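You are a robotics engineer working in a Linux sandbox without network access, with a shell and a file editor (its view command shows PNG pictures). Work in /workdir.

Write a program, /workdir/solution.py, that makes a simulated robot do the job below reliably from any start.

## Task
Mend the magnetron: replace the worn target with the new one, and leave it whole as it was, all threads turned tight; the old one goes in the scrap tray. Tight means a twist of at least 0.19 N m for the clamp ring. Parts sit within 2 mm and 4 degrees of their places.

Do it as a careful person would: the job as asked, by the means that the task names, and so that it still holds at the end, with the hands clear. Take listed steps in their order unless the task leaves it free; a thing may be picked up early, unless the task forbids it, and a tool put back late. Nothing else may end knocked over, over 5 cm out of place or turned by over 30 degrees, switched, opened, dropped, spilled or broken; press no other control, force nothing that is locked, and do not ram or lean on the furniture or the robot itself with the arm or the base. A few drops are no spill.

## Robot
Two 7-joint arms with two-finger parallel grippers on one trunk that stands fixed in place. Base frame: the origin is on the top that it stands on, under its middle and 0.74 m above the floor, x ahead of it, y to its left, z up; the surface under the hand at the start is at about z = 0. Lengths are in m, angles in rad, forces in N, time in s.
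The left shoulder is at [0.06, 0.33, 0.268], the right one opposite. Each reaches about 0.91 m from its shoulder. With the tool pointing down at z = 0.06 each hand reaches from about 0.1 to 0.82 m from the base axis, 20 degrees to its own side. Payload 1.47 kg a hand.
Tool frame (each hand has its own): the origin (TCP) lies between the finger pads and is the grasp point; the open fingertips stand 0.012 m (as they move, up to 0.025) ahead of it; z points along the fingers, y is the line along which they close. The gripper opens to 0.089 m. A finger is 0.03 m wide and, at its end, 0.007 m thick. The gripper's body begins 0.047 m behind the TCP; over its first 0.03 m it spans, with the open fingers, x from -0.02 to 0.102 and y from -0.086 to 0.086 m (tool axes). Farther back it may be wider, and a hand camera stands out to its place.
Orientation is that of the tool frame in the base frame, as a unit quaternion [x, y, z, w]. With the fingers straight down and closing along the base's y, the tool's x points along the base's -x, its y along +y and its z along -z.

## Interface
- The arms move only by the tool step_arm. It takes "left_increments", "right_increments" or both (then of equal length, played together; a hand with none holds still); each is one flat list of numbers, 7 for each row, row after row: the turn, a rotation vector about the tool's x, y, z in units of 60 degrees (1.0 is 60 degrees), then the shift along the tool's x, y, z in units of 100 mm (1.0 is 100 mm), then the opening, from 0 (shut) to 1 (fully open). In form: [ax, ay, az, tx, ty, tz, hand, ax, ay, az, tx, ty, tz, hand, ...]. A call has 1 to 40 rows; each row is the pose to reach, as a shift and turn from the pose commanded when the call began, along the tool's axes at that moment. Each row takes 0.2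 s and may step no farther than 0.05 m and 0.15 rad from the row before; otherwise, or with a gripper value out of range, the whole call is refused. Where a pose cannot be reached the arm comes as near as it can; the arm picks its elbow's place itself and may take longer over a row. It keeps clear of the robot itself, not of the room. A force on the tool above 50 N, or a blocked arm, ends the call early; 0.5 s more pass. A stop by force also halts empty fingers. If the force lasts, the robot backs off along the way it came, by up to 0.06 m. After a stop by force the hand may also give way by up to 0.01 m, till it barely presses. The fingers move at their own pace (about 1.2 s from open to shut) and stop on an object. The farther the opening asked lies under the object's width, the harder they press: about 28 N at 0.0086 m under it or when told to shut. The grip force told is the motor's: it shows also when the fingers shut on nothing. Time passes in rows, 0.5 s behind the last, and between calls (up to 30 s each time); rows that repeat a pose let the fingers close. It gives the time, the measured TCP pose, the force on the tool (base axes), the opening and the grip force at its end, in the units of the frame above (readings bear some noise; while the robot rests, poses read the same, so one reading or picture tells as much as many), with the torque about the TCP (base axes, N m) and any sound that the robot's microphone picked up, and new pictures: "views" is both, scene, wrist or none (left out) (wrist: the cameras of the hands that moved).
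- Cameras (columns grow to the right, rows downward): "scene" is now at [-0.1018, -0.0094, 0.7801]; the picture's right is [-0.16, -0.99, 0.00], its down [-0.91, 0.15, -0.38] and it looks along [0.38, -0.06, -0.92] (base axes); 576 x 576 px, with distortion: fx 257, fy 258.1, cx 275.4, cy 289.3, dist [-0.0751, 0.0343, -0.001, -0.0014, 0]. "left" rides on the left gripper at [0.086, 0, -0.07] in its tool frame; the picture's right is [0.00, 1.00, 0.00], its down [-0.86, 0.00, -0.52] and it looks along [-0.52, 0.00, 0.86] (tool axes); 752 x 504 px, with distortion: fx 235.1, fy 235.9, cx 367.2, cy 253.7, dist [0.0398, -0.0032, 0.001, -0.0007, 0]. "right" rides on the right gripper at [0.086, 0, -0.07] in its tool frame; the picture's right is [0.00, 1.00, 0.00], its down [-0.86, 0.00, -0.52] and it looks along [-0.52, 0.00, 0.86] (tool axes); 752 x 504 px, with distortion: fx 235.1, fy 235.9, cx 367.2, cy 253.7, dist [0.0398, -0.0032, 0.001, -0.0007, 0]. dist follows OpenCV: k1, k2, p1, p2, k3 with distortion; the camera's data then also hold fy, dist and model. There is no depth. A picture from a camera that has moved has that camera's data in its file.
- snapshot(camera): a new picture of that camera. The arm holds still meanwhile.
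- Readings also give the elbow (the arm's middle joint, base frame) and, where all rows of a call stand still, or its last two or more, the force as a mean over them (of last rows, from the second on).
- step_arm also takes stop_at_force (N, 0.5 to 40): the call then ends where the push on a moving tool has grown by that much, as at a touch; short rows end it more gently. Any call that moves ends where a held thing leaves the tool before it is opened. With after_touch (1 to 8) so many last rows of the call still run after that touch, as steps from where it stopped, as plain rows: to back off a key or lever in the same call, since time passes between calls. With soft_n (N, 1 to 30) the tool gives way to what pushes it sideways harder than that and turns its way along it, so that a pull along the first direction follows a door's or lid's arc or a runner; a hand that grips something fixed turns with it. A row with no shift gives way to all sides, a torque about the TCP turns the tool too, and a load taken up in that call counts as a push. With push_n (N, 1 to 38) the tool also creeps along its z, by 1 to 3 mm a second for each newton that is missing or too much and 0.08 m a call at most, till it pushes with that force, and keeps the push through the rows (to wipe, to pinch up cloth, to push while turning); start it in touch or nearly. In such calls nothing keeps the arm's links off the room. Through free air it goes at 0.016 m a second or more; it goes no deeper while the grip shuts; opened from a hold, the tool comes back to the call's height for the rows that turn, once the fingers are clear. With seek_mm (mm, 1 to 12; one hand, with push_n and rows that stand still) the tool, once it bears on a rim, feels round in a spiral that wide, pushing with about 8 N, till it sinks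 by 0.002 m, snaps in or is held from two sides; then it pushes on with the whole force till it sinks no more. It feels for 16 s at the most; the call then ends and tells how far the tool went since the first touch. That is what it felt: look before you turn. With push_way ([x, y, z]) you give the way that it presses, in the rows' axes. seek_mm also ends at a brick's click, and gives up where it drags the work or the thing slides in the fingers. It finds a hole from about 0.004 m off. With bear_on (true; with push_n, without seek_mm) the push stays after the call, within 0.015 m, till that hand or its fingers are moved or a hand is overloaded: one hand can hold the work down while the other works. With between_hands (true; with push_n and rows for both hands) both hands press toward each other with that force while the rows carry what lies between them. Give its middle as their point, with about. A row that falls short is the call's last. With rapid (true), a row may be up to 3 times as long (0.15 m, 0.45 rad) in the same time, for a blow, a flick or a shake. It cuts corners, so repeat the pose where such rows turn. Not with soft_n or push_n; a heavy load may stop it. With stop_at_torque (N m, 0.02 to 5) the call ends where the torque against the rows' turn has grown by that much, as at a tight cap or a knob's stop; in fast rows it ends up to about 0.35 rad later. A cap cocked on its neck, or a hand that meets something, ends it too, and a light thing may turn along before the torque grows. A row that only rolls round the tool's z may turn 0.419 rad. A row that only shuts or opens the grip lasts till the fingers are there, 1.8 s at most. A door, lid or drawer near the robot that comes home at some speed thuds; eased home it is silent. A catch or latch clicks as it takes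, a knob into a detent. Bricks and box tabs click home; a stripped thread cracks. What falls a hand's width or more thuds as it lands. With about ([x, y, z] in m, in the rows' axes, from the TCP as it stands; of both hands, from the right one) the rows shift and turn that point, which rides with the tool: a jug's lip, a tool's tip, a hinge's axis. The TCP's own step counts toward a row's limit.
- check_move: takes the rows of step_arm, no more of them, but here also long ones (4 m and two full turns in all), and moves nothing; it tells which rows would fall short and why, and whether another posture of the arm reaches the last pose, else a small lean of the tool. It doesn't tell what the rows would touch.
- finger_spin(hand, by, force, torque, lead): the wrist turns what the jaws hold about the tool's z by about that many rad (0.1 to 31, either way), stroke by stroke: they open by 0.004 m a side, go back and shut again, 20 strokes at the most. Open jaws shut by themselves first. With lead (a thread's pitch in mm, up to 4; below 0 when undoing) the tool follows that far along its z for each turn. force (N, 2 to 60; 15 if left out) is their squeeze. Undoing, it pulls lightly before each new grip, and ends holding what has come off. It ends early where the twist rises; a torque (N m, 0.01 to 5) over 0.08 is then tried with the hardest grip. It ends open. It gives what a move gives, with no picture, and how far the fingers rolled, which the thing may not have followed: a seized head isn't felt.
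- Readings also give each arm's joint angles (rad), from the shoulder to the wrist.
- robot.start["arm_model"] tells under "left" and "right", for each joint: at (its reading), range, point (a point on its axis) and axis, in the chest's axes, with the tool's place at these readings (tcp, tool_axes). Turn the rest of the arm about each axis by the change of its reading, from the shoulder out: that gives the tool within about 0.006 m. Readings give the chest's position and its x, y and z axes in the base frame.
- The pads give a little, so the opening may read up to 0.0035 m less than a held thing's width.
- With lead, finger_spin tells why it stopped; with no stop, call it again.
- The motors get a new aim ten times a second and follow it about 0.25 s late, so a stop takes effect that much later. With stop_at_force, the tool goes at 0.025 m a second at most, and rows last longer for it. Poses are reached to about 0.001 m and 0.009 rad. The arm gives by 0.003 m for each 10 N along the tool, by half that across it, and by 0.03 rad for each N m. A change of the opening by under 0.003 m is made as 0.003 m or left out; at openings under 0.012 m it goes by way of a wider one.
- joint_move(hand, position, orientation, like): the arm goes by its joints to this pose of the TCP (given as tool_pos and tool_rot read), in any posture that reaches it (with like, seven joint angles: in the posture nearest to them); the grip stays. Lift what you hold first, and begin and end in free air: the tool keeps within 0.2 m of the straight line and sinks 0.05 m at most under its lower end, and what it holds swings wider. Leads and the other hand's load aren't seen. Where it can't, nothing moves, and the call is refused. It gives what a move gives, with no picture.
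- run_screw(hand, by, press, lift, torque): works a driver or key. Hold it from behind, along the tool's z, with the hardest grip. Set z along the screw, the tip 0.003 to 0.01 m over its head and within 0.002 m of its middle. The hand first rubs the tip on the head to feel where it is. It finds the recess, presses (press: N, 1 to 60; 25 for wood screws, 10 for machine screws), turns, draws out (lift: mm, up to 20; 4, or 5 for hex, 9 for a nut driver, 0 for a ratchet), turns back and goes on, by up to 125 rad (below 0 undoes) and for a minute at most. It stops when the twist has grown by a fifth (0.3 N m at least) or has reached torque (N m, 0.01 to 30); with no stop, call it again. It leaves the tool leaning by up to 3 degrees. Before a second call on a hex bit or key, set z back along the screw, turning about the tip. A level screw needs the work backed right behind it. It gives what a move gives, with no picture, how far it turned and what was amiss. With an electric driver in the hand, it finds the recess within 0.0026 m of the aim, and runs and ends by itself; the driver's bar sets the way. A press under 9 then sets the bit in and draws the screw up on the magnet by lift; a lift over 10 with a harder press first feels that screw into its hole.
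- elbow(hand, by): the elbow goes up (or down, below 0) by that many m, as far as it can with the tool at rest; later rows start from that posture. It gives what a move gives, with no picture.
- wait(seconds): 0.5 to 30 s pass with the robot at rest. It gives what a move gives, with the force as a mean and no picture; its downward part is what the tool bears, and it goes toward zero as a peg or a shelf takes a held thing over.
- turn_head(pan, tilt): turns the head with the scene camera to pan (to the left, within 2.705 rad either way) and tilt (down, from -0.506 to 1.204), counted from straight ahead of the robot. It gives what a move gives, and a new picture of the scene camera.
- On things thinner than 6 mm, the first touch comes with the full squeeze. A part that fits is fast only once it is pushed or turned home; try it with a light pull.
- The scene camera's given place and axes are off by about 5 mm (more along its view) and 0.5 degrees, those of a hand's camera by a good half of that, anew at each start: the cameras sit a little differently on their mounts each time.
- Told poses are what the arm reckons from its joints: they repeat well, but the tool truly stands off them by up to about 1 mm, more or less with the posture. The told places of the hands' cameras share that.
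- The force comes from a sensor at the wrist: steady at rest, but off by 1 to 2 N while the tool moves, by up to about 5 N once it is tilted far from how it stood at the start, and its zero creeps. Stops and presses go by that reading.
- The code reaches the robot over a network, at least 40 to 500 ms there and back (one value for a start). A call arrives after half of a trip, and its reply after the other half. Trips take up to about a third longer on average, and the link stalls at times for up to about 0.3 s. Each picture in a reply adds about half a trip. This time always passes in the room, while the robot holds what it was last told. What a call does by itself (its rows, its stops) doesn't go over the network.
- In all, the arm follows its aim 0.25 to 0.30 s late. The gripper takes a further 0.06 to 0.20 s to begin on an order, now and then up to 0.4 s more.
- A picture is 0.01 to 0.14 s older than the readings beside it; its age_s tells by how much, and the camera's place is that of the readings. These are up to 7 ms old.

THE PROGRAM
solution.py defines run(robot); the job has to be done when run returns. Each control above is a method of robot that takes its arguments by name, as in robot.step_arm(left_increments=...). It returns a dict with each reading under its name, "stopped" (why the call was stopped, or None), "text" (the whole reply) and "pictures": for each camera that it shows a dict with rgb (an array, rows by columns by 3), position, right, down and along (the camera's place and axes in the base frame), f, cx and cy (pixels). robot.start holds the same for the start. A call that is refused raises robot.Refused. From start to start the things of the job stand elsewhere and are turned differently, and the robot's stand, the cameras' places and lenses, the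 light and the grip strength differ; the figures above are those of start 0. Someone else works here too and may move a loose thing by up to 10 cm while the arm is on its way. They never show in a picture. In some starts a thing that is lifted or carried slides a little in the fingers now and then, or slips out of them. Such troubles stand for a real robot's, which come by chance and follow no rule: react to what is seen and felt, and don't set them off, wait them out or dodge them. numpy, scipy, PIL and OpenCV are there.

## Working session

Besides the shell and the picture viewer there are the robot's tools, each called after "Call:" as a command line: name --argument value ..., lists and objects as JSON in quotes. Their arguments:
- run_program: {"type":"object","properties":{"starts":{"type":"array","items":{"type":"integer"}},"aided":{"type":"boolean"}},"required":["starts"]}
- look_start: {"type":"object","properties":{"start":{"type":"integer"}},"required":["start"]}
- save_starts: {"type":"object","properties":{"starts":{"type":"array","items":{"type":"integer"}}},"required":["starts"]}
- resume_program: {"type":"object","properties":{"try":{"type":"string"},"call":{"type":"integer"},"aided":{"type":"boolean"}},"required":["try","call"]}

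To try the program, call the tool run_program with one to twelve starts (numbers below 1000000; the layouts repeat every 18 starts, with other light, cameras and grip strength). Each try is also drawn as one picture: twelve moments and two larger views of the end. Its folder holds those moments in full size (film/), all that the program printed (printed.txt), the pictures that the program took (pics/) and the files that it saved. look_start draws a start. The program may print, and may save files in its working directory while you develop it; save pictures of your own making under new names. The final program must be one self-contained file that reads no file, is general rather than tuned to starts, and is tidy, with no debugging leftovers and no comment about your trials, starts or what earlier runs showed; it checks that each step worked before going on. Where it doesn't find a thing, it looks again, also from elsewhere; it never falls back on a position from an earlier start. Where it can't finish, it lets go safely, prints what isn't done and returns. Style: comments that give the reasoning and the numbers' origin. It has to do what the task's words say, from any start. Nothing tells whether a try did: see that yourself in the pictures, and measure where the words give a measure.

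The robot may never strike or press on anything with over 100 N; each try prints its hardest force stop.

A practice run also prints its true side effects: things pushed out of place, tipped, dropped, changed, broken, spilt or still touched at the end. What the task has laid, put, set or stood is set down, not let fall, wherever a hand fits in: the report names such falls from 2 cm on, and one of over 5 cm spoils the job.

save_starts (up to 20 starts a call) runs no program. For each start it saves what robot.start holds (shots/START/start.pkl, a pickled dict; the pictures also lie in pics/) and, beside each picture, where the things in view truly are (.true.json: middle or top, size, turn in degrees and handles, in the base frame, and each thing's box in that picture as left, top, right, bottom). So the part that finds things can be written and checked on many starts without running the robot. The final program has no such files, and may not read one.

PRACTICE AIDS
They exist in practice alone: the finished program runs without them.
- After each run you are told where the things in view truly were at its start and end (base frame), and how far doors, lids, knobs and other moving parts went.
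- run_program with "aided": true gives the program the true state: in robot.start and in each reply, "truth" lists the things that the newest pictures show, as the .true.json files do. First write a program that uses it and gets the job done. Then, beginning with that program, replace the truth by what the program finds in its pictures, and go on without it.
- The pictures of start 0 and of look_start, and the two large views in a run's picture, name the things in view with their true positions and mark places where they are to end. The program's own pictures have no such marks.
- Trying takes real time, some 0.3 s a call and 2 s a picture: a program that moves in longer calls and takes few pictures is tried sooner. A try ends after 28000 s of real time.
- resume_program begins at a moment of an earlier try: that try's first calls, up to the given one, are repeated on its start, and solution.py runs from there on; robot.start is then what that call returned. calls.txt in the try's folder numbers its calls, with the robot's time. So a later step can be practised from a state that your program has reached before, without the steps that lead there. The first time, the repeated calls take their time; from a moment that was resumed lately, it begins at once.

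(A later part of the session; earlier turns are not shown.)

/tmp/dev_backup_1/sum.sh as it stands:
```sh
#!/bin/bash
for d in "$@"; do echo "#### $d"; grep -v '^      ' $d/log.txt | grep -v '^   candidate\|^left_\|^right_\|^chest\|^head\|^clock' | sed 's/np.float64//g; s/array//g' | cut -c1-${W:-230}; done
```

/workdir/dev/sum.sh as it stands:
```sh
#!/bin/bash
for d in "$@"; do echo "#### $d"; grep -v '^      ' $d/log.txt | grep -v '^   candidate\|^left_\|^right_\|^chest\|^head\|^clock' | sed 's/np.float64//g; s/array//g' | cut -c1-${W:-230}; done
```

```bash
cd /workdir && sed -n '/== scrap_worn/,$p' runs/016_start4/log.txt | cut -c1-330 | head -40; echo; sed -n '/== scrap_worn/,$p' runs/016_start1/log.txt | cut -c1-300 | head -75
```

```text
== scrap_worn_target
      #135 t=312.6 r [151.8 200.3 210.2] e [0.9 0.4 0.2] yaw -45 tilt [0.  0.1] F [-0.1  0.4  0.5] Tz -0.02 op 0.0637 0.1 
      #136 t=315.2 r [150.  200.5 165.4] e [-0.9  0.6  0.3] yaw -45 tilt [-0.1  0.1] F [-0.2  0.4  0.4] Tz -0.02 op 0.0543 0.0 
      #137 t=317.1 r [150.5 199.4 145.4] e [-0.4 -0.5 -0.2] yaw -45 tilt [ 0. -0.] F [0.  0.2 0.2] Tz -0.03 op 0.0543 0.0 {'stop_at_force': 5}
      #138 t=319.1 r [150.6 200.1 145.9] e [-0.3  0.2  0.3] yaw -45 tilt [-0.1  0. ] F [-0.2  0.6  0.5] Tz -0.01 op 0.0377 26.7 
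      #139 t=321.8 r [150.5 200.1 162. ] e [-0.4  0.2  0.4] yaw -45 tilt [ 0. -0.] F [-0.1  0.2 -0.5] Tz -0.01 op 0.0377 27.5 
      #140 t=323.6 r [150.  200.  210.7] e [-0.9  0.1  0.7] yaw -45 tilt [-0.1  0. ] F [-0.2  0.4 -0.6] Tz -0.01 op 0.0377 26.4 
      check [0.2   0.06  0.029 0.393 0.   ] every row is in reach
      #142 t=325.8 r [248.9 136.8 210.7] e [ 48.9  76.8 122.2] yaw -14 tilt [-0.1  0.2] F [-0.1  0.5  0.3] Tz -0.02 op 0.0096 1.7  stopped in row 5 (right hand): the held thing left the tool; the commanded pose is now the measured one
!! TROUBLE Lost('the worn target slipped out of the fingers') ['TRUE@142 ground shield [0.28, 0.041, 0.025] yaw -3.0 tilt 0', 'TRUE@142 clamp ring [0.281, -0.099, 0.009] yaw 34.0 tilt 0', 'TRUE@142 worn target [0.327, 0.18, 0.009] yaw 113.0 tilt 167', 'TRUE@142 new target [0.137, -0.037, 0.023] yaw -70.0 tilt 0']
      #143 t=327.0 r [248.7 136.8 210.6] e [-0.2  0.  -0.1] yaw -14 tilt [-0.1  0.2] F [-0.1  0.5  0.3] Tz -0.02 op 0.0221 0.1 
      #144 t=328.1 r [248.7 136.8 210.6] e [-0.2  0.  -0.1] yaw -14 tilt [-0.1  0.2] F [-0.2  0.4  0.2] Tz -0.02 op 0.0221 0.2 
      #145 t=329.6 r [299.8 136.5 300.1] e [-0.2 -0.3  0.1] yaw -0 tilt [-0.1  0.1] F [-0.1  0.4  0.2] Tz -0.01 op 0.0221 0.0 
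      #146 t=330.6 r [299.6 136.6 300. ] e [-0.4 -0.2  0. ] yaw -0 tilt [-0.1  0.1] F [-0.2  0.5  0.3] Tz -0.02 op 0.0221 0.1 {'views': 'wrist'}
      #147 turn_head {'pan': 0.0, 'tilt': 1.2}
found worn target (0.0, None) TRUE@147 worn target [0.328, 0.183, 0.005] yaw 40.0 tilt 180
      #148 t=335.5 r [ 299.8 -249.9  299.9] e [-0.2  0.1 -0.1] yaw -0 tilt [0.  0.3] F [-0.2  0.2  0.1] Tz -0.02 op 0.0221 0.0 
      #149 t=336.5 r [ 301.3 -249.5  300.2] e [1.3 0.5 0.2] yaw -0 tilt [-0.2  0.1] F [-0.1  0.6  0.3] Tz -0.01 op 0.0221 0.0 {'views': 'wrist'}
      #150 turn_head {'pan': 0.0, 'tilt': 1.2}
found worn target (0.0, None) TRUE@150 worn target [0.328, 0.183, 0.005] yaw 40.0 tilt 180
      #151 t=342.7 r [299.8 250.7 298.7] e [-0.2  0.7 -1.3] yaw -0 tilt [-0.1  0. ] F [-0.2  0.4  0.4] Tz -0.02 op 0.0221 0.1 
      #152 t=343.8 r [299.9 250.4 299.1] e [-0.1  0.4 -0.9] yaw -0 tilt [-0.1  0.1] F [-0.1  0.3  0.3] Tz -0.01 op 0.0221 0.1 {'views': 'wrist'}
      #153 turn_head {'pan': 0.0, 'tilt': 1.2}
   candidate worn target [0.3351 0.1887 0.01  ] 0.89 [-0.33 -0.05 -0.18 -0.01 -0.3   0.44]
   candidate worn target [0.3249 0.1843 0.028 ] 0.89 [-0.3  -0.03 -0.3  -0.   -0.27  0.44]
   candidate worn target [0.2679 0.1574 0.128 ] 0.76 [-0.45  0.01 -0.44  0.04 -0.45  0.31]
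found worn target (np.float64(0.4442117691040039), array([0.3351, 0.1887, 0.01  ])) TRUE@153 worn target [0.328, 0.183, 0.005] yaw 40.0 tilt 180
== scrap_worn_target
      #154 t=350.8 r [ 361.2 -330.2  421. ] e [ 1.3 -0.4  1. ] yaw -0 tilt [-0.2  0. ] F [0.1 0.6 0.4] Tz -0.02 op 0.0221 0.0 
      #155 t=354.5 r [ 234.2 -672.6  384.7] e [0. 0. 0.] yaw -63 tilt [ 0.3 -0. ] F [-0.2  0.5  0.5] Tz -0.01 op 0.0221 0.0 {'swing': [-1.129, -0.302, 0.023, 1.902, 0.01, 1.538, -0.007]}
      #156 t=357.5 r [-245.7 -769.1  330.7] e [0. 0. 0.] yaw -125 tilt [-0.2 -0.2] F [-0.1  0.5  0.4] Tz -0.02 op 0.0221 0.0 {'swing': [-2.094, 0.197, -0.096, 1.506, 0.019, 1.436, -0.012]}
      #157 t=360.4 l [233.9 673.4 383.7] e [0. 0. 0.] yaw 63 tilt [0.1 0.2] F [ 0.  -0.3 -0.3] Tz -0.01 op 0.0889 0.1 {'swing': [-1.136, -0.302, 0.028, 1.904, 0.009, 1.534, -0.009]}
      #158 t=363.6 l [366.7 329.8 437.7] e [0. 0. 0.] yaw 0 tilt [0.1 0.1] F [ 0.3 -0.2 -0.4] Tz -0.01 op 0.0889 0.1 {'swing': [-0.002, -0.501, 0.002, 1.902, 0.0, 1.738, 0.002]}
!! TROUBLE Trouble('neither arm reaches the worn target') ['TRUE@158 ground shield [0.28, 0.041, 0.025] yaw -3.0 tilt 0', 'TRUE@158 clamp ring [0.281, -0.099, 0.009] yaw 34.0 tilt 0', 'TRUE@158 worn target [0.328, 0.183, 0.005] yaw 40.0 tilt 180', 'TRUE@158 new target [0.137, -0.037, 0.023] yaw -70.0 tilt 0']
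      #159 t=364.9 l [366.7 329.9 437.7] e [0.  0.1 0. ] yaw 0 tilt [0.1 0.1] F [ 0.1 -0.1 -0.1] Tz 0.0 op 0.0889 0.0 
      #160 t=366.0 l [366.7 329.9 437.7] e [0.  0.1 0. ] yaw 0 tilt [0.1 0.1] F [ 0.1 -0.4 -0.1] Tz -0.01 op 0.0889 0.1 
== scrap_worn_target
!! TROUBLE Trouble('neither arm reaches the worn target') ['TRUE@160 ground shield [0.28, 0.041, 0.025] yaw -3.0 tilt 0', 'TRUE@160 clamp ring [0.281, -0.099, 0.009] yaw 34.0 tilt 0', 'TRUE@160 worn target [0.328, 0.183, 0.005] yaw 40.0 tilt 180', 'TRUE@160 new target [0.137, -0.037, 0.023] yaw -70.0 tilt 0']
      #161 t=367.3 l [366.7 329.9 437.8] e [0.  0.1 0.1] yaw 0 tilt [0.1 0.1] F [ 0.  -0.2 -0.3] Tz 0.0 op 0.0889 0.1 
      #162 t=368.3 l [366.7 329.9 437.8] e [0.  0.1 0.1] yaw 0 tilt [0.1 0.1] F [ 0.2  0.1 -0.1] Tz 0.0 op 0.0889 0.1 

== scrap_worn_target
      #136 t=281.8 r [150.8 200.8 209.3] e [ 0.3  0.5 -0.7] yaw -45 tilt [ 0.1 -0.4] F [ 0.3  0.1 -0.1] Tz 0.01 op 0.0637 0.0 
      #137 t=283.4 r [151.2 200.9 165.1] e [ 0.7  0.6 -0.1] yaw -45 tilt [-0.1  0. ] F [ 0.3  0.2 -0.3] Tz -0.01 op 0.0544 0.0 
      #138 t=285.0 r [150.9 200.5 144.7] e [ 0.4  0.2 -1. ] yaw -45 tilt [ 0. -0.] F [ 0.4  0.3 -0.4] Tz 0.0 op 0.0544 0.1 {'stop_at_force': 5}
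      #139 t=286.9 r [150.7 200.4 146.1] e [0.2 0.1 0.4] yaw -45 tilt [ 0. -0.] F [ 0.   0.3 -0.1] Tz 0.0 op 0.0376 27.9 
      #140 t=289.3 r [150.6 200.6 161.8] e [0.1 0.3 0.1] yaw -45 tilt [ 0. -0.] F [ 0.2  0.4 -1.4] Tz 0.0 op 0.0376 27.8 
      #141 t=291.1 r [150.9 200.1 210.3] e [ 0.4 -0.2  0.3] yaw -45 tilt [ 0. -0.] F [ 0.1  0.2 -1.1] Tz 0.0 op 0.0376 27.3 
      check [0.3   0.14  0.029 2.356 0.   ] right hand would fall short: row 2, 3 (row 2: the arm would meet the robot's body; short by 0.036 m and 1.309 rad; another posture of the arm reaches the last pose)
      check [ 0.36  -0.06   0.029  0.785  0.   ] every row is in reach
      #144 t=295.5 r [360.5 -58.3  88.1] e [ 0.5  1.7 -0.4] yaw 45 tilt [0.1 0. ] F [ 0.4  0.4 -1. ] Tz 0.0 op 0.0376 27.7 
      #145 t=297.9 r [359.6 -60.1  43.9] e [-0.4 -0.1  0.4] yaw 45 tilt [0.1 0. ] F [ 0.3  0.3 -0.6] Tz -0.01 op 0.0376 27.9 {'stop_at_force': 4}
      #146 t=302.3 r [360.2 -60.1  27.9] e [ 0.2 -0.1  9.4] yaw 45 tilt [0.1 0. ] F [0.2 0.4 0. ] Tz 0.0 op 0.0376 28.3 {'stop_at_force': 3} stopped in row 19 (right hand): the force on the tool changed by as much as was asked; the commanded pose now lies on the row's line, as far along as the tool 
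      #147 t=304.1 r [360.4 -60.   27.9] e [0.4 0.  0.8] yaw 45 tilt [0.1 0. ] F [ 0.2 -0.2  2.3] Tz -0.01 op 0.0376 27.8 
      #148 t=305.5 r [360.6 -61.   27. ] e [ 0.6 -1.  -0.1] yaw 45 tilt [-0.4 -0. ] F [ 0.4  0.3 -0.2] Tz 0.01 op 0.0515 0.0 
      #149 t=307.1 r [360.1 -60.5  87.8] e [ 0.1 -0.5 -0.7] yaw 45 tilt [-0.4 -0. ] F [ 0.6  0.4 -0.6] Tz -0.01 op 0.0515 0.1 
      #150 t=307.9 r [360.2 -60.5  87.8] e [ 0.2 -0.5 -0.7] yaw 45 tilt [0.1 0. ] F [ 0.6  0.4 -0.2] Tz 0.0 op 0.0515 0.0 {'views': 'wrist'}
   measure worn target score 0.76 [361.9 -57.1  10. ] (array([362.3, -58.7,  10. ]), array([-1.4, -5.7]), np.float64(0.88)) TRUE@150 worn target [0.36, -0.06, 0.005] yaw 1.0 tilt 0
      #151 t=311.4 r [ 360.8 -330.2  419.5] e [ 0.7 -0.2 -0.5] yaw -0 tilt [0.  0.3] F [ 0.3  0.3 -0.1] Tz 0.01 op 0.0515 0.1 
      #152 t=315.2 r [ 234.5 -672.7  383.7] e [0. 0. 0.] yaw -63 tilt [ 0.3 -0.2] F [ 0.6  0.5 -0.4] Tz -0.01 op 0.0515 0.2 {'swing': [-1.134, -0.304, 0.028, 1.904, 0.01, 1.536, -0.012]}
      #153 t=317.9 r [-244.8 -770.1  331.7] e [0. 0. 0.] yaw -125 tilt [0.1 0.1] F [ 0.4  0.3 -0.5] Tz 0.01 op 0.0515 0.1 {'swing': [-2.112, 0.202, -0.075, 1.496, 0.016, 1.445, -0.009]}
      #154 t=320.6 l [233.8 673.6 384.5] e [0. 0. 0.] yaw 63 tilt [0.2 0.1] F [ 0.1  0.3 -0.2] Tz -0.01 op 0.0888 0.1 {'swing': [-1.134, -0.3, 0.024, 1.899, 0.009, 1.539, -0.012]}
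      #155 t=323.5 l [366.5 330.7 438.4] e [0. 0. 0.] yaw -0 tilt [0.1 0.1] F [ 0.   0.3 -0.1] Tz 0.0 op 0.0888 0.1 {'swing': [-0.002, -0.499, 0.0, 1.899, -0.002, 1.74, -0.005]}
      check [ 0.362 -0.059  0.029 -0.393  0.   ] every row is in reach
      check [0.19  0.44  0.032 0.    0.   ] left hand would fall short: row 3 (row 3: joint 2, 4 at its end (1 is at the shoulder); short by 0.013 m and 0.0 rad; another posture of the arm reaches the last pose)
      check [0.19  0.44  0.032 0.393 0.   ] left hand would fall short: row 3 (row 3: joint 2, 4 at its end (1 is at the shoulder); short by 0.013 m and 0.0 rad; another posture of the arm reaches the last pose)
      check [0.19  0.44  0.032 0.785 0.   ] left hand would fall short: row 3 (row 3: joint 2, 4 at its end (1 is at the shoulder); short by 0.013 m and 0.0 rad; another posture of the arm reaches the last pose)
      check [0.19  0.44  0.032 1.178 0.   ] left hand would fall short: row 3 (row 3: joint 2, 4 at its end (1 is at the shoulder); short by 0.013 m and 0.0 rad; another posture of the arm reaches the last pose)
      check [ 0.19   0.44   0.032 -0.393  0.   ] left hand would fall short: row 3 (row 3: joint 2, 4 at its end (1 is at the shoulder); short by 0.013 m and 0.0 rad; another posture of the arm reaches the last pose)
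      check [0.19  0.44  0.032 1.571 0.   ] left hand would fall short: row 3 (row 3: joint 2, 4 at its end (1 is at the shoulder); short by 0.013 m and 0.0 rad; another posture of the arm reaches the last pose)
      check [ 0.19   0.44   0.032 -0.785  0.   ] left hand would fall short: row 3 (row 3: joint 2, 4 at its end (1 is at the shoulder); short by 0.013 m and 0.0 rad; another posture of the arm reaches the last pose)
      check [0.19  0.44  0.032 1.963 0.   ] left hand would fall short: row 3 (row 3: joint 2, 4 at its end (1 is at the shoulder); short by 0.009 m and 0.0 rad; another posture of the arm reaches the last pose)
      check [ 0.19   0.44   0.032 -1.178  0.   ] left hand would fall short: row 3 (row 3: joint 2, 4 at its end (1 is at the shoulder); short by 0.013 m and 0.0 rad; another posture of the arm reaches the last pose)
      check [0.19  0.44  0.032 2.356 0.   ] left hand would fall short: row 3 (row 3: joint 2, 4 at its end (1 is at the shoulder); short by 0.009 m and 0.0 rad; another posture of the arm reaches the last pose)
      check [ 0.19   0.44   0.032 -1.571  0.   ] left hand would fall short: row 3 (row 3: joint 2, 4 at its end (1 is at the shoulder); short by 0.013 m and 0.0 rad; another posture of the arm reaches the last pose)
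      check [0.195 0.458 0.032 0.    0.   ] every row is in reach
      check [ 0.362 -0.059  0.029 -0.393  0.   ] every row is in reach
      #170 t=329.3 l [361.8 -59.   89.7] e [-0.5 -0.3  1.2] yaw -23 tilt [ 0.2 -0.2] F [-0.2  0.8 -0.3] Tz -0.01 op 0.0888 0.1 
      #171 t=331.1 l [362.6 -58.8  88.7] e [ 0.3 -0.1  0.2] yaw -23 tilt [-0.3 -0.2] F [-0.1  0.6 -0.1] Tz 0.0 op 0.0579 0.3 
      #172 t=332.0 l [362.6 -58.8  88.8] e [ 0.3 -0.1  0.3] yaw -23 tilt [-0.3 -0.2] F [ 0.   0.4 -0.3] Tz -0.01 op 0.0579 0.1 {'views': 'wrist'}
   measure worn target score 0.79 [362.3 -60.1  10. ] (array([362.7, -59.6,  10. ]), array([ 3.6, -1.5]), np.float64(0.94)) TRUE@172 worn target [0.36, -0.06, 0.005] yaw 1.0 tilt 0
      #173 t=334.6 l [362.3 -59.2  42.4] e [-0.4  0.4 -0.6] yaw -23 tilt [-0.3 -0.2] F [-0.1  0.3  0.3] Tz 0.01 op 0.0579 0.1 {'stop_at_force': 6}
      #174 t=335.4 l [362.6 -59.1  42.5] e [-0.1  0.5 -0.5] yaw -23 tilt [-0.3 -0.2] F [-0.3  0.2  0.1] Tz 0.01 op 0.0579 0.0 {'views': 'wrist'}
   measure worn target score 0.72 [362.7 -59.6  10. ] (array([362.6, -59.1,  10. ]), array([ 2.9, -1.4]), np.float64(0.85)) TRUE@174 worn target [0.36, -0.06, 0.005] yaw 1.0 tilt 0
      #175 t=336.5 l [362.6 -59.2  42.6] e [ 0.  -0.1 -0.4] yaw -23 tilt [-0.3 -0.2] F [-0.2  0.4  0.1] Tz 0.0 op 0.0579 0.0 
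      #176 t=337.9 l [362.4 -59.6  28.6] e [-0.2 -0.5  0.1] yaw -22 tilt [0.2 0.2] F [-0.1  0.1  0.1] Tz 0.01 op 0.0579 0.0 {'stop_at_force': 5}
      #177 t=339.6 l [362.5 -59.3  28.9] e [-0.1 -0.2  0.4] yaw -22 tilt [0.3 0.2] F [0.2 0.7 0.4] Tz 0.0 op 0.0376 28.4 
      #178 t=341.1 l [362.4 -59.2  88.2] e [-0.2 -0.1 -0.3] yaw -22 tilt [0.2 0.2] F [ 0.1  0.2 -1.1] Tz 0.0 op 0.0376 27.3 
      check [0.19  0.44  0.032 0.    0.   ] left hand would fall short: row 3 (row 3: joint 2, 4 at its end (1 is at the shoulder); short by 0.014 m and 0.0 rad; another posture of the arm reaches the last pose)
      check [0.19  0.44  0.032 0.393 0.   ] left hand would fall short: row 3 (row 3: joint 2, 4 at its end (1 is at the shoulder); short by 0.014 m and 0.0 rad; another posture of the arm reaches the last pose)
      check [0.19  0.44  0.032 0.785 0.   ] left hand would fall short: row 3 (row 3: joint 2, 4 at its end (1 is at the shoulder); short by 0.014 m and 0.0 rad; another posture of the arm reaches the last pose)
      check [0.19  0.44  0.032 1.178 0.   ] left hand would fall short: row 3 (row 3: joint 2, 4 at its end (1 is at the shoulder); short by 0.014 m and 0.0 rad; another posture of the arm reaches the last pose)
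      check [ 0.19   0.44   0.032 -0.393  0.   ] left hand would fall short: row 3 (row 3: joint 2, 4 at its end (1 is at the shoulder); short by 0.014 m and 0.0 rad; another posture of the arm reaches the last pose)
      check [0.19  0.44  0.032 1.571 0.   ] left hand would fall short: row 3 (row 3: joint 2, 4 at its end (1 is at the shoulder); short by 0.014 m and 0.0 rad; another posture of the arm reaches the last pose)
      check [ 0.19   0.44   0.032 -0.785  0.   ] left hand would fall short: row 3 (row 3: joint 2, 4 at its end (1 is at the shoulder); short by 0.013 m and 0.0 rad; another posture of the arm reaches the last pose)
      check [0.19  0.44  0.032 1.963 0.   ] left hand would fall short: row 3 (row 3: joint 2, 4 at its end (1 is at the shoulder); short by 0.013 m and 0.0 rad; another posture of the arm reaches the last pose)
      check [ 0.19   0.44   0.032 -1.178  0.   ] left hand would fall short: row 3 (row 3: joint 2, 4 at its end (1 is at the shoulder); short by 0.014 m and 0.0 rad; another posture of the arm reaches the last pose)
      check [0.19  0.44  0.032 2.356 0.   ] left hand would fall short: row 3 (row 3: joint 2, 4 at its end (1 is at the shoulder); short by 0.014 m and 0.0 rad; another posture of the arm reaches the last pose)
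      check [ 0.19   0.44   0.032 -1.571  0.   ] left hand would fall short: row 3 (row 3: joint 2, 4 at its end (1 is at the shoulder); short by 0.014 m and 0.0 rad; another posture of the arm reaches the last pose)
      check [0.195 0.458 0.032 0.    0.   ] every row is in reach
      #191 t=346.0 l [210.9 408.2 114.2] e [ 15.9 -49.8  21.7] yaw -2 tilt [ 0.2 -0.1] F [0.4 0.3 0.5] Tz 0.0 op 0.0 22.3  heard: thud stopped in row 15 (left hand): the held thing left the tool; the commanded pose is now the measured one
!! TROUBLE Lost('the worn target slipped out of the fingers') ['TRUE@191 ground shield [0.279, 0.04, 0.025] yaw -1.0 tilt 0', 'TRUE@191 clamp ring [0.201, -0.08, 0.009] yaw 57.0 tilt 0', 'TRUE@191 worn target [0.222, 0.313, 0.005] yaw -9.0 tilt 180', 'TRUE@191 new target [0.126, 0.045, 0.023] yaw -6
      #192 t=347.0 l [211.  408.3 114.2] e [0.1 0.1 0. ] yaw -2 tilt [0.2 0.1] F [ 0.   0.4 -0.3] Tz 0.01 op 0.012 0.0 
      #193 t=349.2 l [210.8 408.  204.5] e [-0.1 -0.2  0.3] yaw -2 tilt [0.2 0.2] F [ 0.   0.4 -0.2] Tz 0.0 op 0.012 0.1 
      #194 t=351.1 l [300.1 299.6 299.9] e [ 0.1 -0.4 -0.1] yaw -0 tilt [-0.2  0.2] F [ 0.4  0.6 -0.2] Tz 0.0 op 0.012 0.0 
      #195 t=351.9 l [300.  299.8 299.7] e [ 0.  -0.2 -0.3] yaw 0 tilt [-0.1  0.2] F [0.3 0.6 0. ] Tz 0.0 op 0.012 0.0 {'views': 'wrist'}
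      #196 turn_head {'pan': 0.0, 'tilt': 1.2}
found worn target (0.0, None) TRUE@196 worn target [0.222, 0.313, 0.005] yaw -9.0 tilt 180
      #197 t=357.0 l [ 301.4 -250.   300.8] e [1.4 0.  0.8] yaw 0 tilt [-0.2  0.2] F [-0.5 -0.1  0.4] Tz 0.0 op 0.012 0.0 
      #198 t=357.8 l [ 300.2 -250.   299.8] e [ 0.2  0.  -0.2] yaw 0 tilt [-0.1  0.2] F [ 0.   0.3 -0.3] Tz -0.01 op 0.012 0.0 {'views': 'wrist'}
      #199 turn_head {'pan': 0.0, 'tilt': 1.2}
found worn target (0.0, None) TRUE@199 worn target [0.222, 0.313, 0.005] yaw -9.0 tilt 180
      #200 t=363.2 l [299.4 250.7 298.4] e [-0.6  0.7 -1.6] yaw 0 tilt [ 0.3 -0.3] F [-0.1  0.2  0. ] Tz 0.0 op 0.012 0.0 
      #201 t=364.1 l [300.5 249.2 300.4] e [ 0.5 -0.8  0.4] yaw -0 tilt [ 0.3 -0.2] F [-0.2  0.4  0.3] Tz 0.0 op 0.012 0.1 {'views': 'wrist'}
      #202 turn_head {'pan': 0.0, 'tilt': 1.2}
found worn target (0.0, None) TRUE@202 worn target [0.222, 0.313, 0.005] yaw -9.0 tilt 180
```

```bash
cd /workdir && W=200 bash dev/sum.sh runs/016_start8 runs/016_start10 | sed -n '/== fit_new/,/####/p' | cut -c1-200 | grep -v 'turned\|left joints\|right joints'
```

```text
== fit_new_target
   measure new target score 0.62 [ 234.4 -429.5   19. ] (([ 234.2, -430.2,   18.7]), ([ 0.8, -0.2]), (0.88)) TRUE@160 new target [0.236, -0.433, 0.023] yaw -70.0 tilt 0
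   measure new target score 0.89 [ 235.  -431.1   21.7] (([ 234.8, -429.8,   20.2]), ([0.6, 2.7]), (0.74)) TRUE@162 new target [0.236, -0.433, 0.023] yaw -70.0 tilt 0
   measure new target score 0.71 [ 316.8 -220.8    1. ] (([ 317.9, -219.7,    1.8]), ([-0.3,  2.4]), (0.83)) TRUE@173 new target [0.32, -0.218, 0.005] yaw 45.0 tilt 0
   measure new target score 0.90 [ 319.4 -217.6    7.8] (([ 319.6, -219.1,    8.3]), ([-1.5, -3.1]), (0.82)) TRUE@182 new target [0.32, -0.218, 0.005] yaw 45.0 tilt 0
   measure new target score 0.88 [ 319.5 -217.6    7. ] (([ 319.4, -219.5,    8.9]), ([-0.7, -2.4]), (0.88)) TRUE@184 new target [0.32, -0.218, 0.005] yaw 45.0 tilt 0
   measure new target score 0.77 [ 148.4 -202.7  144.2] (([ 149.1, -201.6,  145. ]), ([1.2, 1.6]), (0.83)) TRUE@191 new target [0.148, -0.202, 0.142] yaw -180.0 tilt 0
   hold [-2.3  0.4 20.7] nominal [ 0.   0.  18.5]
   lean 1.9774528426790419
   offered at [ 0.4  0.2 -0.3] TRUE@195 new target [0.15, -0.2, 0.123] yaw -180.0 tilt 0
   sought [ 1.1  0.3 -0.8] clock: 413.8
the left tool went since the first touch: [0.0007, 0.0002, -0.0005]
stopped in row 4 (left hand): it sank and bears again, or is held from two sides; the commanded pose is now the measured one
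   measure new target score 0.77 [ 151.4 -199.8  126.1] (([ 151.3, -199.8,  126. ]), ([1. , 1.7]), (0.85)) TRUE@197 new target [0.15, -0.2, 0.123] yaw 180.0 tilt 0
   hold [-2.4  0.2 20.8] nominal [-0.   0.  18.5]
   gap -0.8
   pushes [4.7 5.3 2.4 6.6]
   measure new target score 0.95 [ 153.5 -197.3  129.8] (([ 151.6, -198.9,  126.9]), ([0.7, 0.9]), (0.86)) TRUE@205 new target [0.15, -0.2, 0.123] yaw 180.0 tilt 0
   target off by [1.1 0.9 0.1]
== fit_ring
   measure ring score 0.99 [ 319.5 -120.3   15. ] (([ 319.8, -119.8,   14.5]), ([ 0. , -0.2]), (1.0)) TRUE@210 ring [0.32, -0.121, 0.009] yaw -11.0 tilt 0
   measure ring score 0.98 [ 319.8 -119.4   15. ] (([ 319.7, -120.2,   15.8]), ([-0. , -0.2]), (1.0)) TRUE@212 ring [0.32, -0.121, 0.009] yaw -11.0 tilt 0
   measure ring score 0.72 [ 149.8 -201.   148. ] (([ 148.8, -202.3,  146.3]), ([0.7, 0.5]), (0.66)) TRUE@219 ring [0.149, -0.201, 0.14] yaw 124.0 tilt 0
   hold [-3.5  0.4 16.2] nominal [0.  0.  8.5]
   lean 0.8678523171131657
   offered at [ 0.3 -0.4  6.2] TRUE@223 ring [0.151, -0.199, 0.129] yaw 124.0 tilt 1
   sought [-1.1 -1.1  1.3] clock: 466.3
the left tool went since the first touch: [-0.0014, -0.0007, -0.0049]
stopped in row 4 (left hand): it sank and bears again, or is held from two sides; the commanded pose is now the measured one
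   measure ring score 0.68 [ 149.5 -201.   130.1] (([ 149.6, -200.8,  130.4]), ([0.6, 0.5]), (0.71)) TRUE@225 ring [0.15, -0.2, 0.124] yaw 124.0 tilt 0
   hold [-3.3  0.4 15.8] nominal [0.1 0.  8.5]
   gap 1.6
   measure ring score 0.74 [ 150.9 -199.9  128.8] (([ 150.8, -200. ,  128.7]), ([ 0.1, -0.3]), (0.78)) TRUE@271 ring [0.15, -0.2, 0.121] yaw 132.0 tilt 0
   ring off by [ 0.4 -0.1 -0.1]
== fit_shield
   measure shield score 0.94 [359.9  20.4  47. ] (([358.2,  20.7,  46.1]), ([0.2, 0.2]), (0.82)) TRUE@277 shield [0.36, 0.02, 0.025] yaw -157.0 tilt 0
   measure shield score 0.92 [360.7  19.6  50. ] (([359. ,  20.2,  47.8]), ([-0.2,  0.2]), (0.73)) TRUE@279 shield [0.36, 0.02, 0.025] yaw -157.0 tilt 0
   measure shield score 0.62 [ 148.3 -202.6  194. ] (([ 148.3, -202.8,  193.9]), ([0.7, 0.4]), (0.47)) TRUE@286 shield [0.149, -0.201, 0.172] yaw -90.0 tilt 1
   hold [-3.5  0.2 -4.7] nominal [ 0.   0.  -7.9]
   lean 0.7724678947196689
   offered at [-0.8 -1.   0. ] TRUE@301 shield [0.151, -0.199, 0.112] yaw -90.0 tilt 3
   sought [-1.1 -1.4 -0.8] clock: 646.7
the left tool went since the first touch: [-0.0004, -0.0008, -0.0006]
stopped in row 4 (left hand): it sank and bears again, or is held from two sides; the commanded pose is now the measured one
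   measure shield score 0.68 [ 149.3 -201.4  132.8] (([ 149.7, -201. ,  133. ]), ([0.3, 0.5]), (0.53)) TRUE@303 shield [0.15, -0.2, 0.111] yaw -89.0 tilt 0
   hold [-3.   0.3 -4.9] nominal [ 0.   0.  -7.9]
   gap -0.8
   shield proud by 1.1
   shield proud by -0.2
#### runs/016_start10
== fit_new_target
   measure new target score 0.90 [  97.1 -215.3   25. ] (([  98. , -215.5,   25.4]), ([ 0.2, -0.7]), (0.81)) TRUE@178 new target [0.097, -0.216, 0.023] yaw -122.0 tilt 0
   measure new target score 0.88 [  97.2 -215.9   25. ] (([  98.5, -215.3,   27.1]), ([-0.2, -0.9]), (0.79)) TRUE@180 new target [0.097, -0.216, 0.023] yaw -122.0 tilt 0
!! TROUBLE Lost('the new target is not between the fingers') ['TRUE@183 ground shield [0.299, -0.14, 0.025] yaw 180.0 tilt 0', 'TRUE@183 clamp ring [0.319, 0.08, 0.009] yaw -101.0 tilt 0', 'TRUE@183 w
found new target ((0.7370836496353149), ([ 0.0985, -0.2142,  0.028 ])) TRUE@188 new target [0.097, -0.216, 0.023] yaw -122.0 tilt 0
== fit_new_target
   measure new target score 0.93 [  98.3 -216.3   25. ] (([  97.9, -215.9,   24.4]), ([ 0.7, -0.3]), (0.88)) TRUE@205 new target [0.097, -0.216, 0.023] yaw -122.0 tilt 0
   measure new target score 0.88 [  98.4 -215.1   28. ] (([  97.8, -215.4,   26.7]), ([-0.5, -0.7]), (0.79)) TRUE@207 new target [0.097, -0.216, 0.023] yaw -122.0 tilt 0
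!! TROUBLE Lost('the new target is not between the fingers') ['TRUE@210 ground shield [0.299, -0.14, 0.025] yaw 180.0 tilt 0', 'TRUE@210 clamp ring [0.319, 0.08, 0.009] yaw -101.0 tilt 0', 'TRUE@210 w
found new target ((0.715427017211914), ([ 0.11  , -0.2225,  0.028 ])) TRUE@215 new target [0.097, -0.216, 0.023] yaw -122.0 tilt 0
== fit_new_target
   measure new target score 0.94 [  96.5 -216.5   25. ] (([  97.3, -216.4,   26.1]), ([ 0.8, -0. ]), (0.89)) TRUE@222 new target [0.097, -0.216, 0.023] yaw -122.0 tilt 0
!! TROUBLE Trouble("the left arm didn't get to its place") ['TRUE@223 ground shield [0.299, -0.14, 0.025] yaw 180.0 tilt 0', 'TRUE@223 clamp ring [0.319, 0.08, 0.009] yaw -101.0 tilt 0', 'TRUE@223 wor
== fit_new_target
!! TROUBLE Trouble("the left arm didn't get to its place") ['TRUE@262 ground shield [0.299, -0.14, 0.025] yaw 180.0 tilt 0', 'TRUE@262 clamp ring [0.319, 0.08, 0.009] yaw -101.0 tilt 0', 'TRUE@262 wor
== fit_new_target
   measure new target score 0.88 [  96.1 -216.6   22. ] (([  97.5, -216. ,   24.5]), ([ 0.2, -0.9]), (0.86)) TRUE@300 new target [0.097, -0.216, 0.023] yaw -122.0 tilt 0
   measure new target score 0.90 [ 102.2 -213.6   31. ] (([ 102.6, -213. ,   31.1]), ([-0.1, -1.4]), (0.67)) TRUE@302 new target [0.097, -0.216, 0.023] yaw -122.0 tilt 0
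   measure new target score 0.92 [339.1 201.    7. ] (([340.5, 199.7,   8.9]), ([ 1.2, -0.6]), (0.88)) TRUE@313 new target [0.339, 0.2, 0.005] yaw -171.0 tilt 0
   measure new target score 0.90 [338.2 200.1   7. ] (([340.4, 199.6,   8.9]), ([ 1.2, -0.4]), (0.82)) TRUE@317 new target [0.339, 0.2, 0.005] yaw -171.0 tilt 0
   measure new target score 0.88 [338.7 200.4   7. ] (([341.3, 199.1,  10.8]), ([ 0.9, -0. ]), (0.88)) TRUE@319 new target [0.339, 0.2, 0.005] yaw -171.0 tilt 0
   measure new target score 0.26 [147.4  -2.6 144.8] None TRUE@326 new target [0.148, -0.001, 0.143] yaw -104.0 tilt 0
   lean None
   offered at [-0.2 -0.   2.4] TRUE@331 new target [0.148, -0.002, 0.125] yaw -103.0 tilt 1
   sought [2.2 2.2 0.5] clock: 511.7
the left tool went since the first touch: [0.0025, 0.0022, -0.0019]
stopped in row 4 (left hand): it sank and bears again, or is held from two sides; the commanded pose is now the measured one
   measure new target score 0.22 [152.2   1.2 127.7] None TRUE@333 new target [0.15, 0.0, 0.123] yaw -104.0 tilt 0
   gap 0.6
   pushes [7.8 7.  5.1 4.4]
   measure new target score 0.62 [154.2   2.9 130.1] (([152.9,   1.8, 128. ]), ([0.5, 1. ]), (0.88)) TRUE@341 new target [0.15, 0.0, 0.123] yaw -104.0 tilt 0
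   target off by [2.3 1.4 0.9]
== fit_ring
   measure ring score 0.99 [321.   79.4  18. ] (([318.9,  79.9,  15.1]), ([-0., -0.]), (0.99)) TRUE@346 ring [0.319, 0.08, 0.009] yaw -101.0 tilt 0
   measure ring score 0.98 [320.6  79.2  18. ] (([319.1,  79.7,  16.9]), ([-0.2,  0.2]), (1.0)) TRUE@348 ring [0.319, 0.08, 0.009] yaw -101.0 tilt 0
!! TROUBLE Lost('the ring slipped out of the fingers') ['TRUE@353 ground shield [0.299, -0.14, 0.025] yaw 180.0 tilt 0', 'TRUE@353 clamp ring [0.296, 0.069, 0.009] yaw -85.0 tilt 0', 'TRUE@353 worn ta
found ring ((0.5029358744621277), ([0.3119, 0.0632, 0.018 ])) TRUE@358 ring [0.296, 0.069, 0.009] yaw -85.0 tilt 0
== fit_ring
   measure ring score 0.99 [295.8  69.7  15. ] (([295.8,  69.6,  15.4]), ([0.2, 0.2]), (0.99)) TRUE@363 ring [0.296, 0.069, 0.009] yaw -85.0 tilt 0
   measure ring score 0.98 [297.7  68.9  18. ] (([296.3,  69.4,  16.7]), ([-0.2,  0.2]), (1.0)) TRUE@365 ring [0.296, 0.069, 0.009] yaw -85.0 tilt 0
!! TROUBLE Lost('the ring slipped out of the fingers') ['TRUE@370 ground shield [0.299, -0.14, 0.025] yaw 180.0 tilt 0', 'TRUE@370 clamp ring [0.304, 0.071, 0.009] yaw -84.0 tilt 0', 'TRUE@370 worn ta
found ring ((0.5060317277908325), ([0.3006, 0.0728, 0.018 ])) TRUE@375 ring [0.304, 0.071, 0.009] yaw -84.0 tilt 0
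== fit_ring
   measure ring score 0.99 [304.6  70.8  15. ] (([304.1,  70.6,  15.4]), ([-0. ,  0.2]), (1.0)) TRUE@380 ring [0.304, 0.071, 0.009] yaw -84.0 tilt 0
   measure ring score 0.98 [305.6  70.   18. ] (([304.1,  70.8,  16.9]), ([-0.1,  0.1]), (1.0)) TRUE@382 ring [0.304, 0.071, 0.009] yaw -84.0 tilt 0
   measure ring score 0.72 [150.5  -0.5 154.1] (([149.7,  -1.2, 153.2]), ([0. , 0.1]), (0.72)) TRUE@389 ring [0.15, 0.0, 0.146] yaw -17.0 tilt 0
   hold [-1.5  0.4  9.4] nominal [0.  0.  8.5]
   lean 0.13469060322007273
   offered at [0.4 0.1 7.5] TRUE@393 ring [0.151, 0.001, 0.129] yaw -17.0 tilt 0
   sought [-0.5 -1.2  2.7] clock: 613.5
the left tool went since the first touch: [-0.0009, -0.0012, -0.0048]
stopped in row 4 (left hand): it sank and bears again, or is held from two sides; the commanded pose is now the measured one
   measure ring score 0.67 [150.2  -0.7 131.8] (([150.2,  -0.6, 131.7]), ([-0.4,  0.1]), (0.78)) TRUE@395 ring [0.15, 0.0, 0.124] yaw -15.0 tilt 0
   hold [-1.4  0.3  9.5] nominal [0.2 0.  8.5]
   gap 2.6
   measure ring score 0.72 [150.6  -0.1 129.1] (([150.8,   0.4, 129.6]), ([-0.5,  0.1]), (0.76)) TRUE@441 ring [0.15, 0.0, 0.121] yaw -8.0 tilt 0
   ring off by [ 0.2 -0.   0.4]
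== fit_shield
   measure shield score 0.94 [ 299.7 -140.4   47. ] (([ 299.1, -139. ,   46.4]), ([0.7, 0.1]), (0.88)) TRUE@447 shield [0.299, -0.14, 0.025] yaw 180.0 tilt 0
   measure shield score 0.93 [ 301.  -140.9   50. ] (([ 299.9, -139.6,   48. ]), ([-0. ,  0.2]), (0.72)) TRUE@449 shield [0.299, -0.14, 0.025] yaw 180.0 tilt 0
   measure shield score 0.65 [147.2  -2.1 191.3] (([148.4,  -1.2, 191.9]), ([0.5, 0.3]), (0.5)) TRUE@456 shield [0.149, -0.001, 0.169] yaw -90.0 tilt 0
   hold [-2.7  0.1 -2.5] nominal [ 0.   0.  -7.9]
   lean 0.5509561742866468
   offered at [-0.1 -0.4  0.5] TRUE@465 shield [0.151, 0.0, 0.112] yaw -89.0 tilt 2
   sought [-1.7 -0.9 -0.1] clock: 798.0
the left tool went since the first touch: [-0.0016, -0.0004, -0.0004]
stopped in row 4 (left hand): it sank and bears again, or is held from two sides; the commanded pose is now the measured one
   measure shield score 0.60 [148.1  -0.6 134.1] (([148.5,  -0.4, 134.1]), ([-0.2,  0.4]), (0.56)) TRUE@467 shield [0.15, 0.0, 0.111] yaw -90.0 tilt 0
   hold [-2.8 -0.3 -2.5] nominal [ 0.3  0.  -7.9]
   gap -0.0
   shield proud by 0.8
   shield proud by 0.0
```

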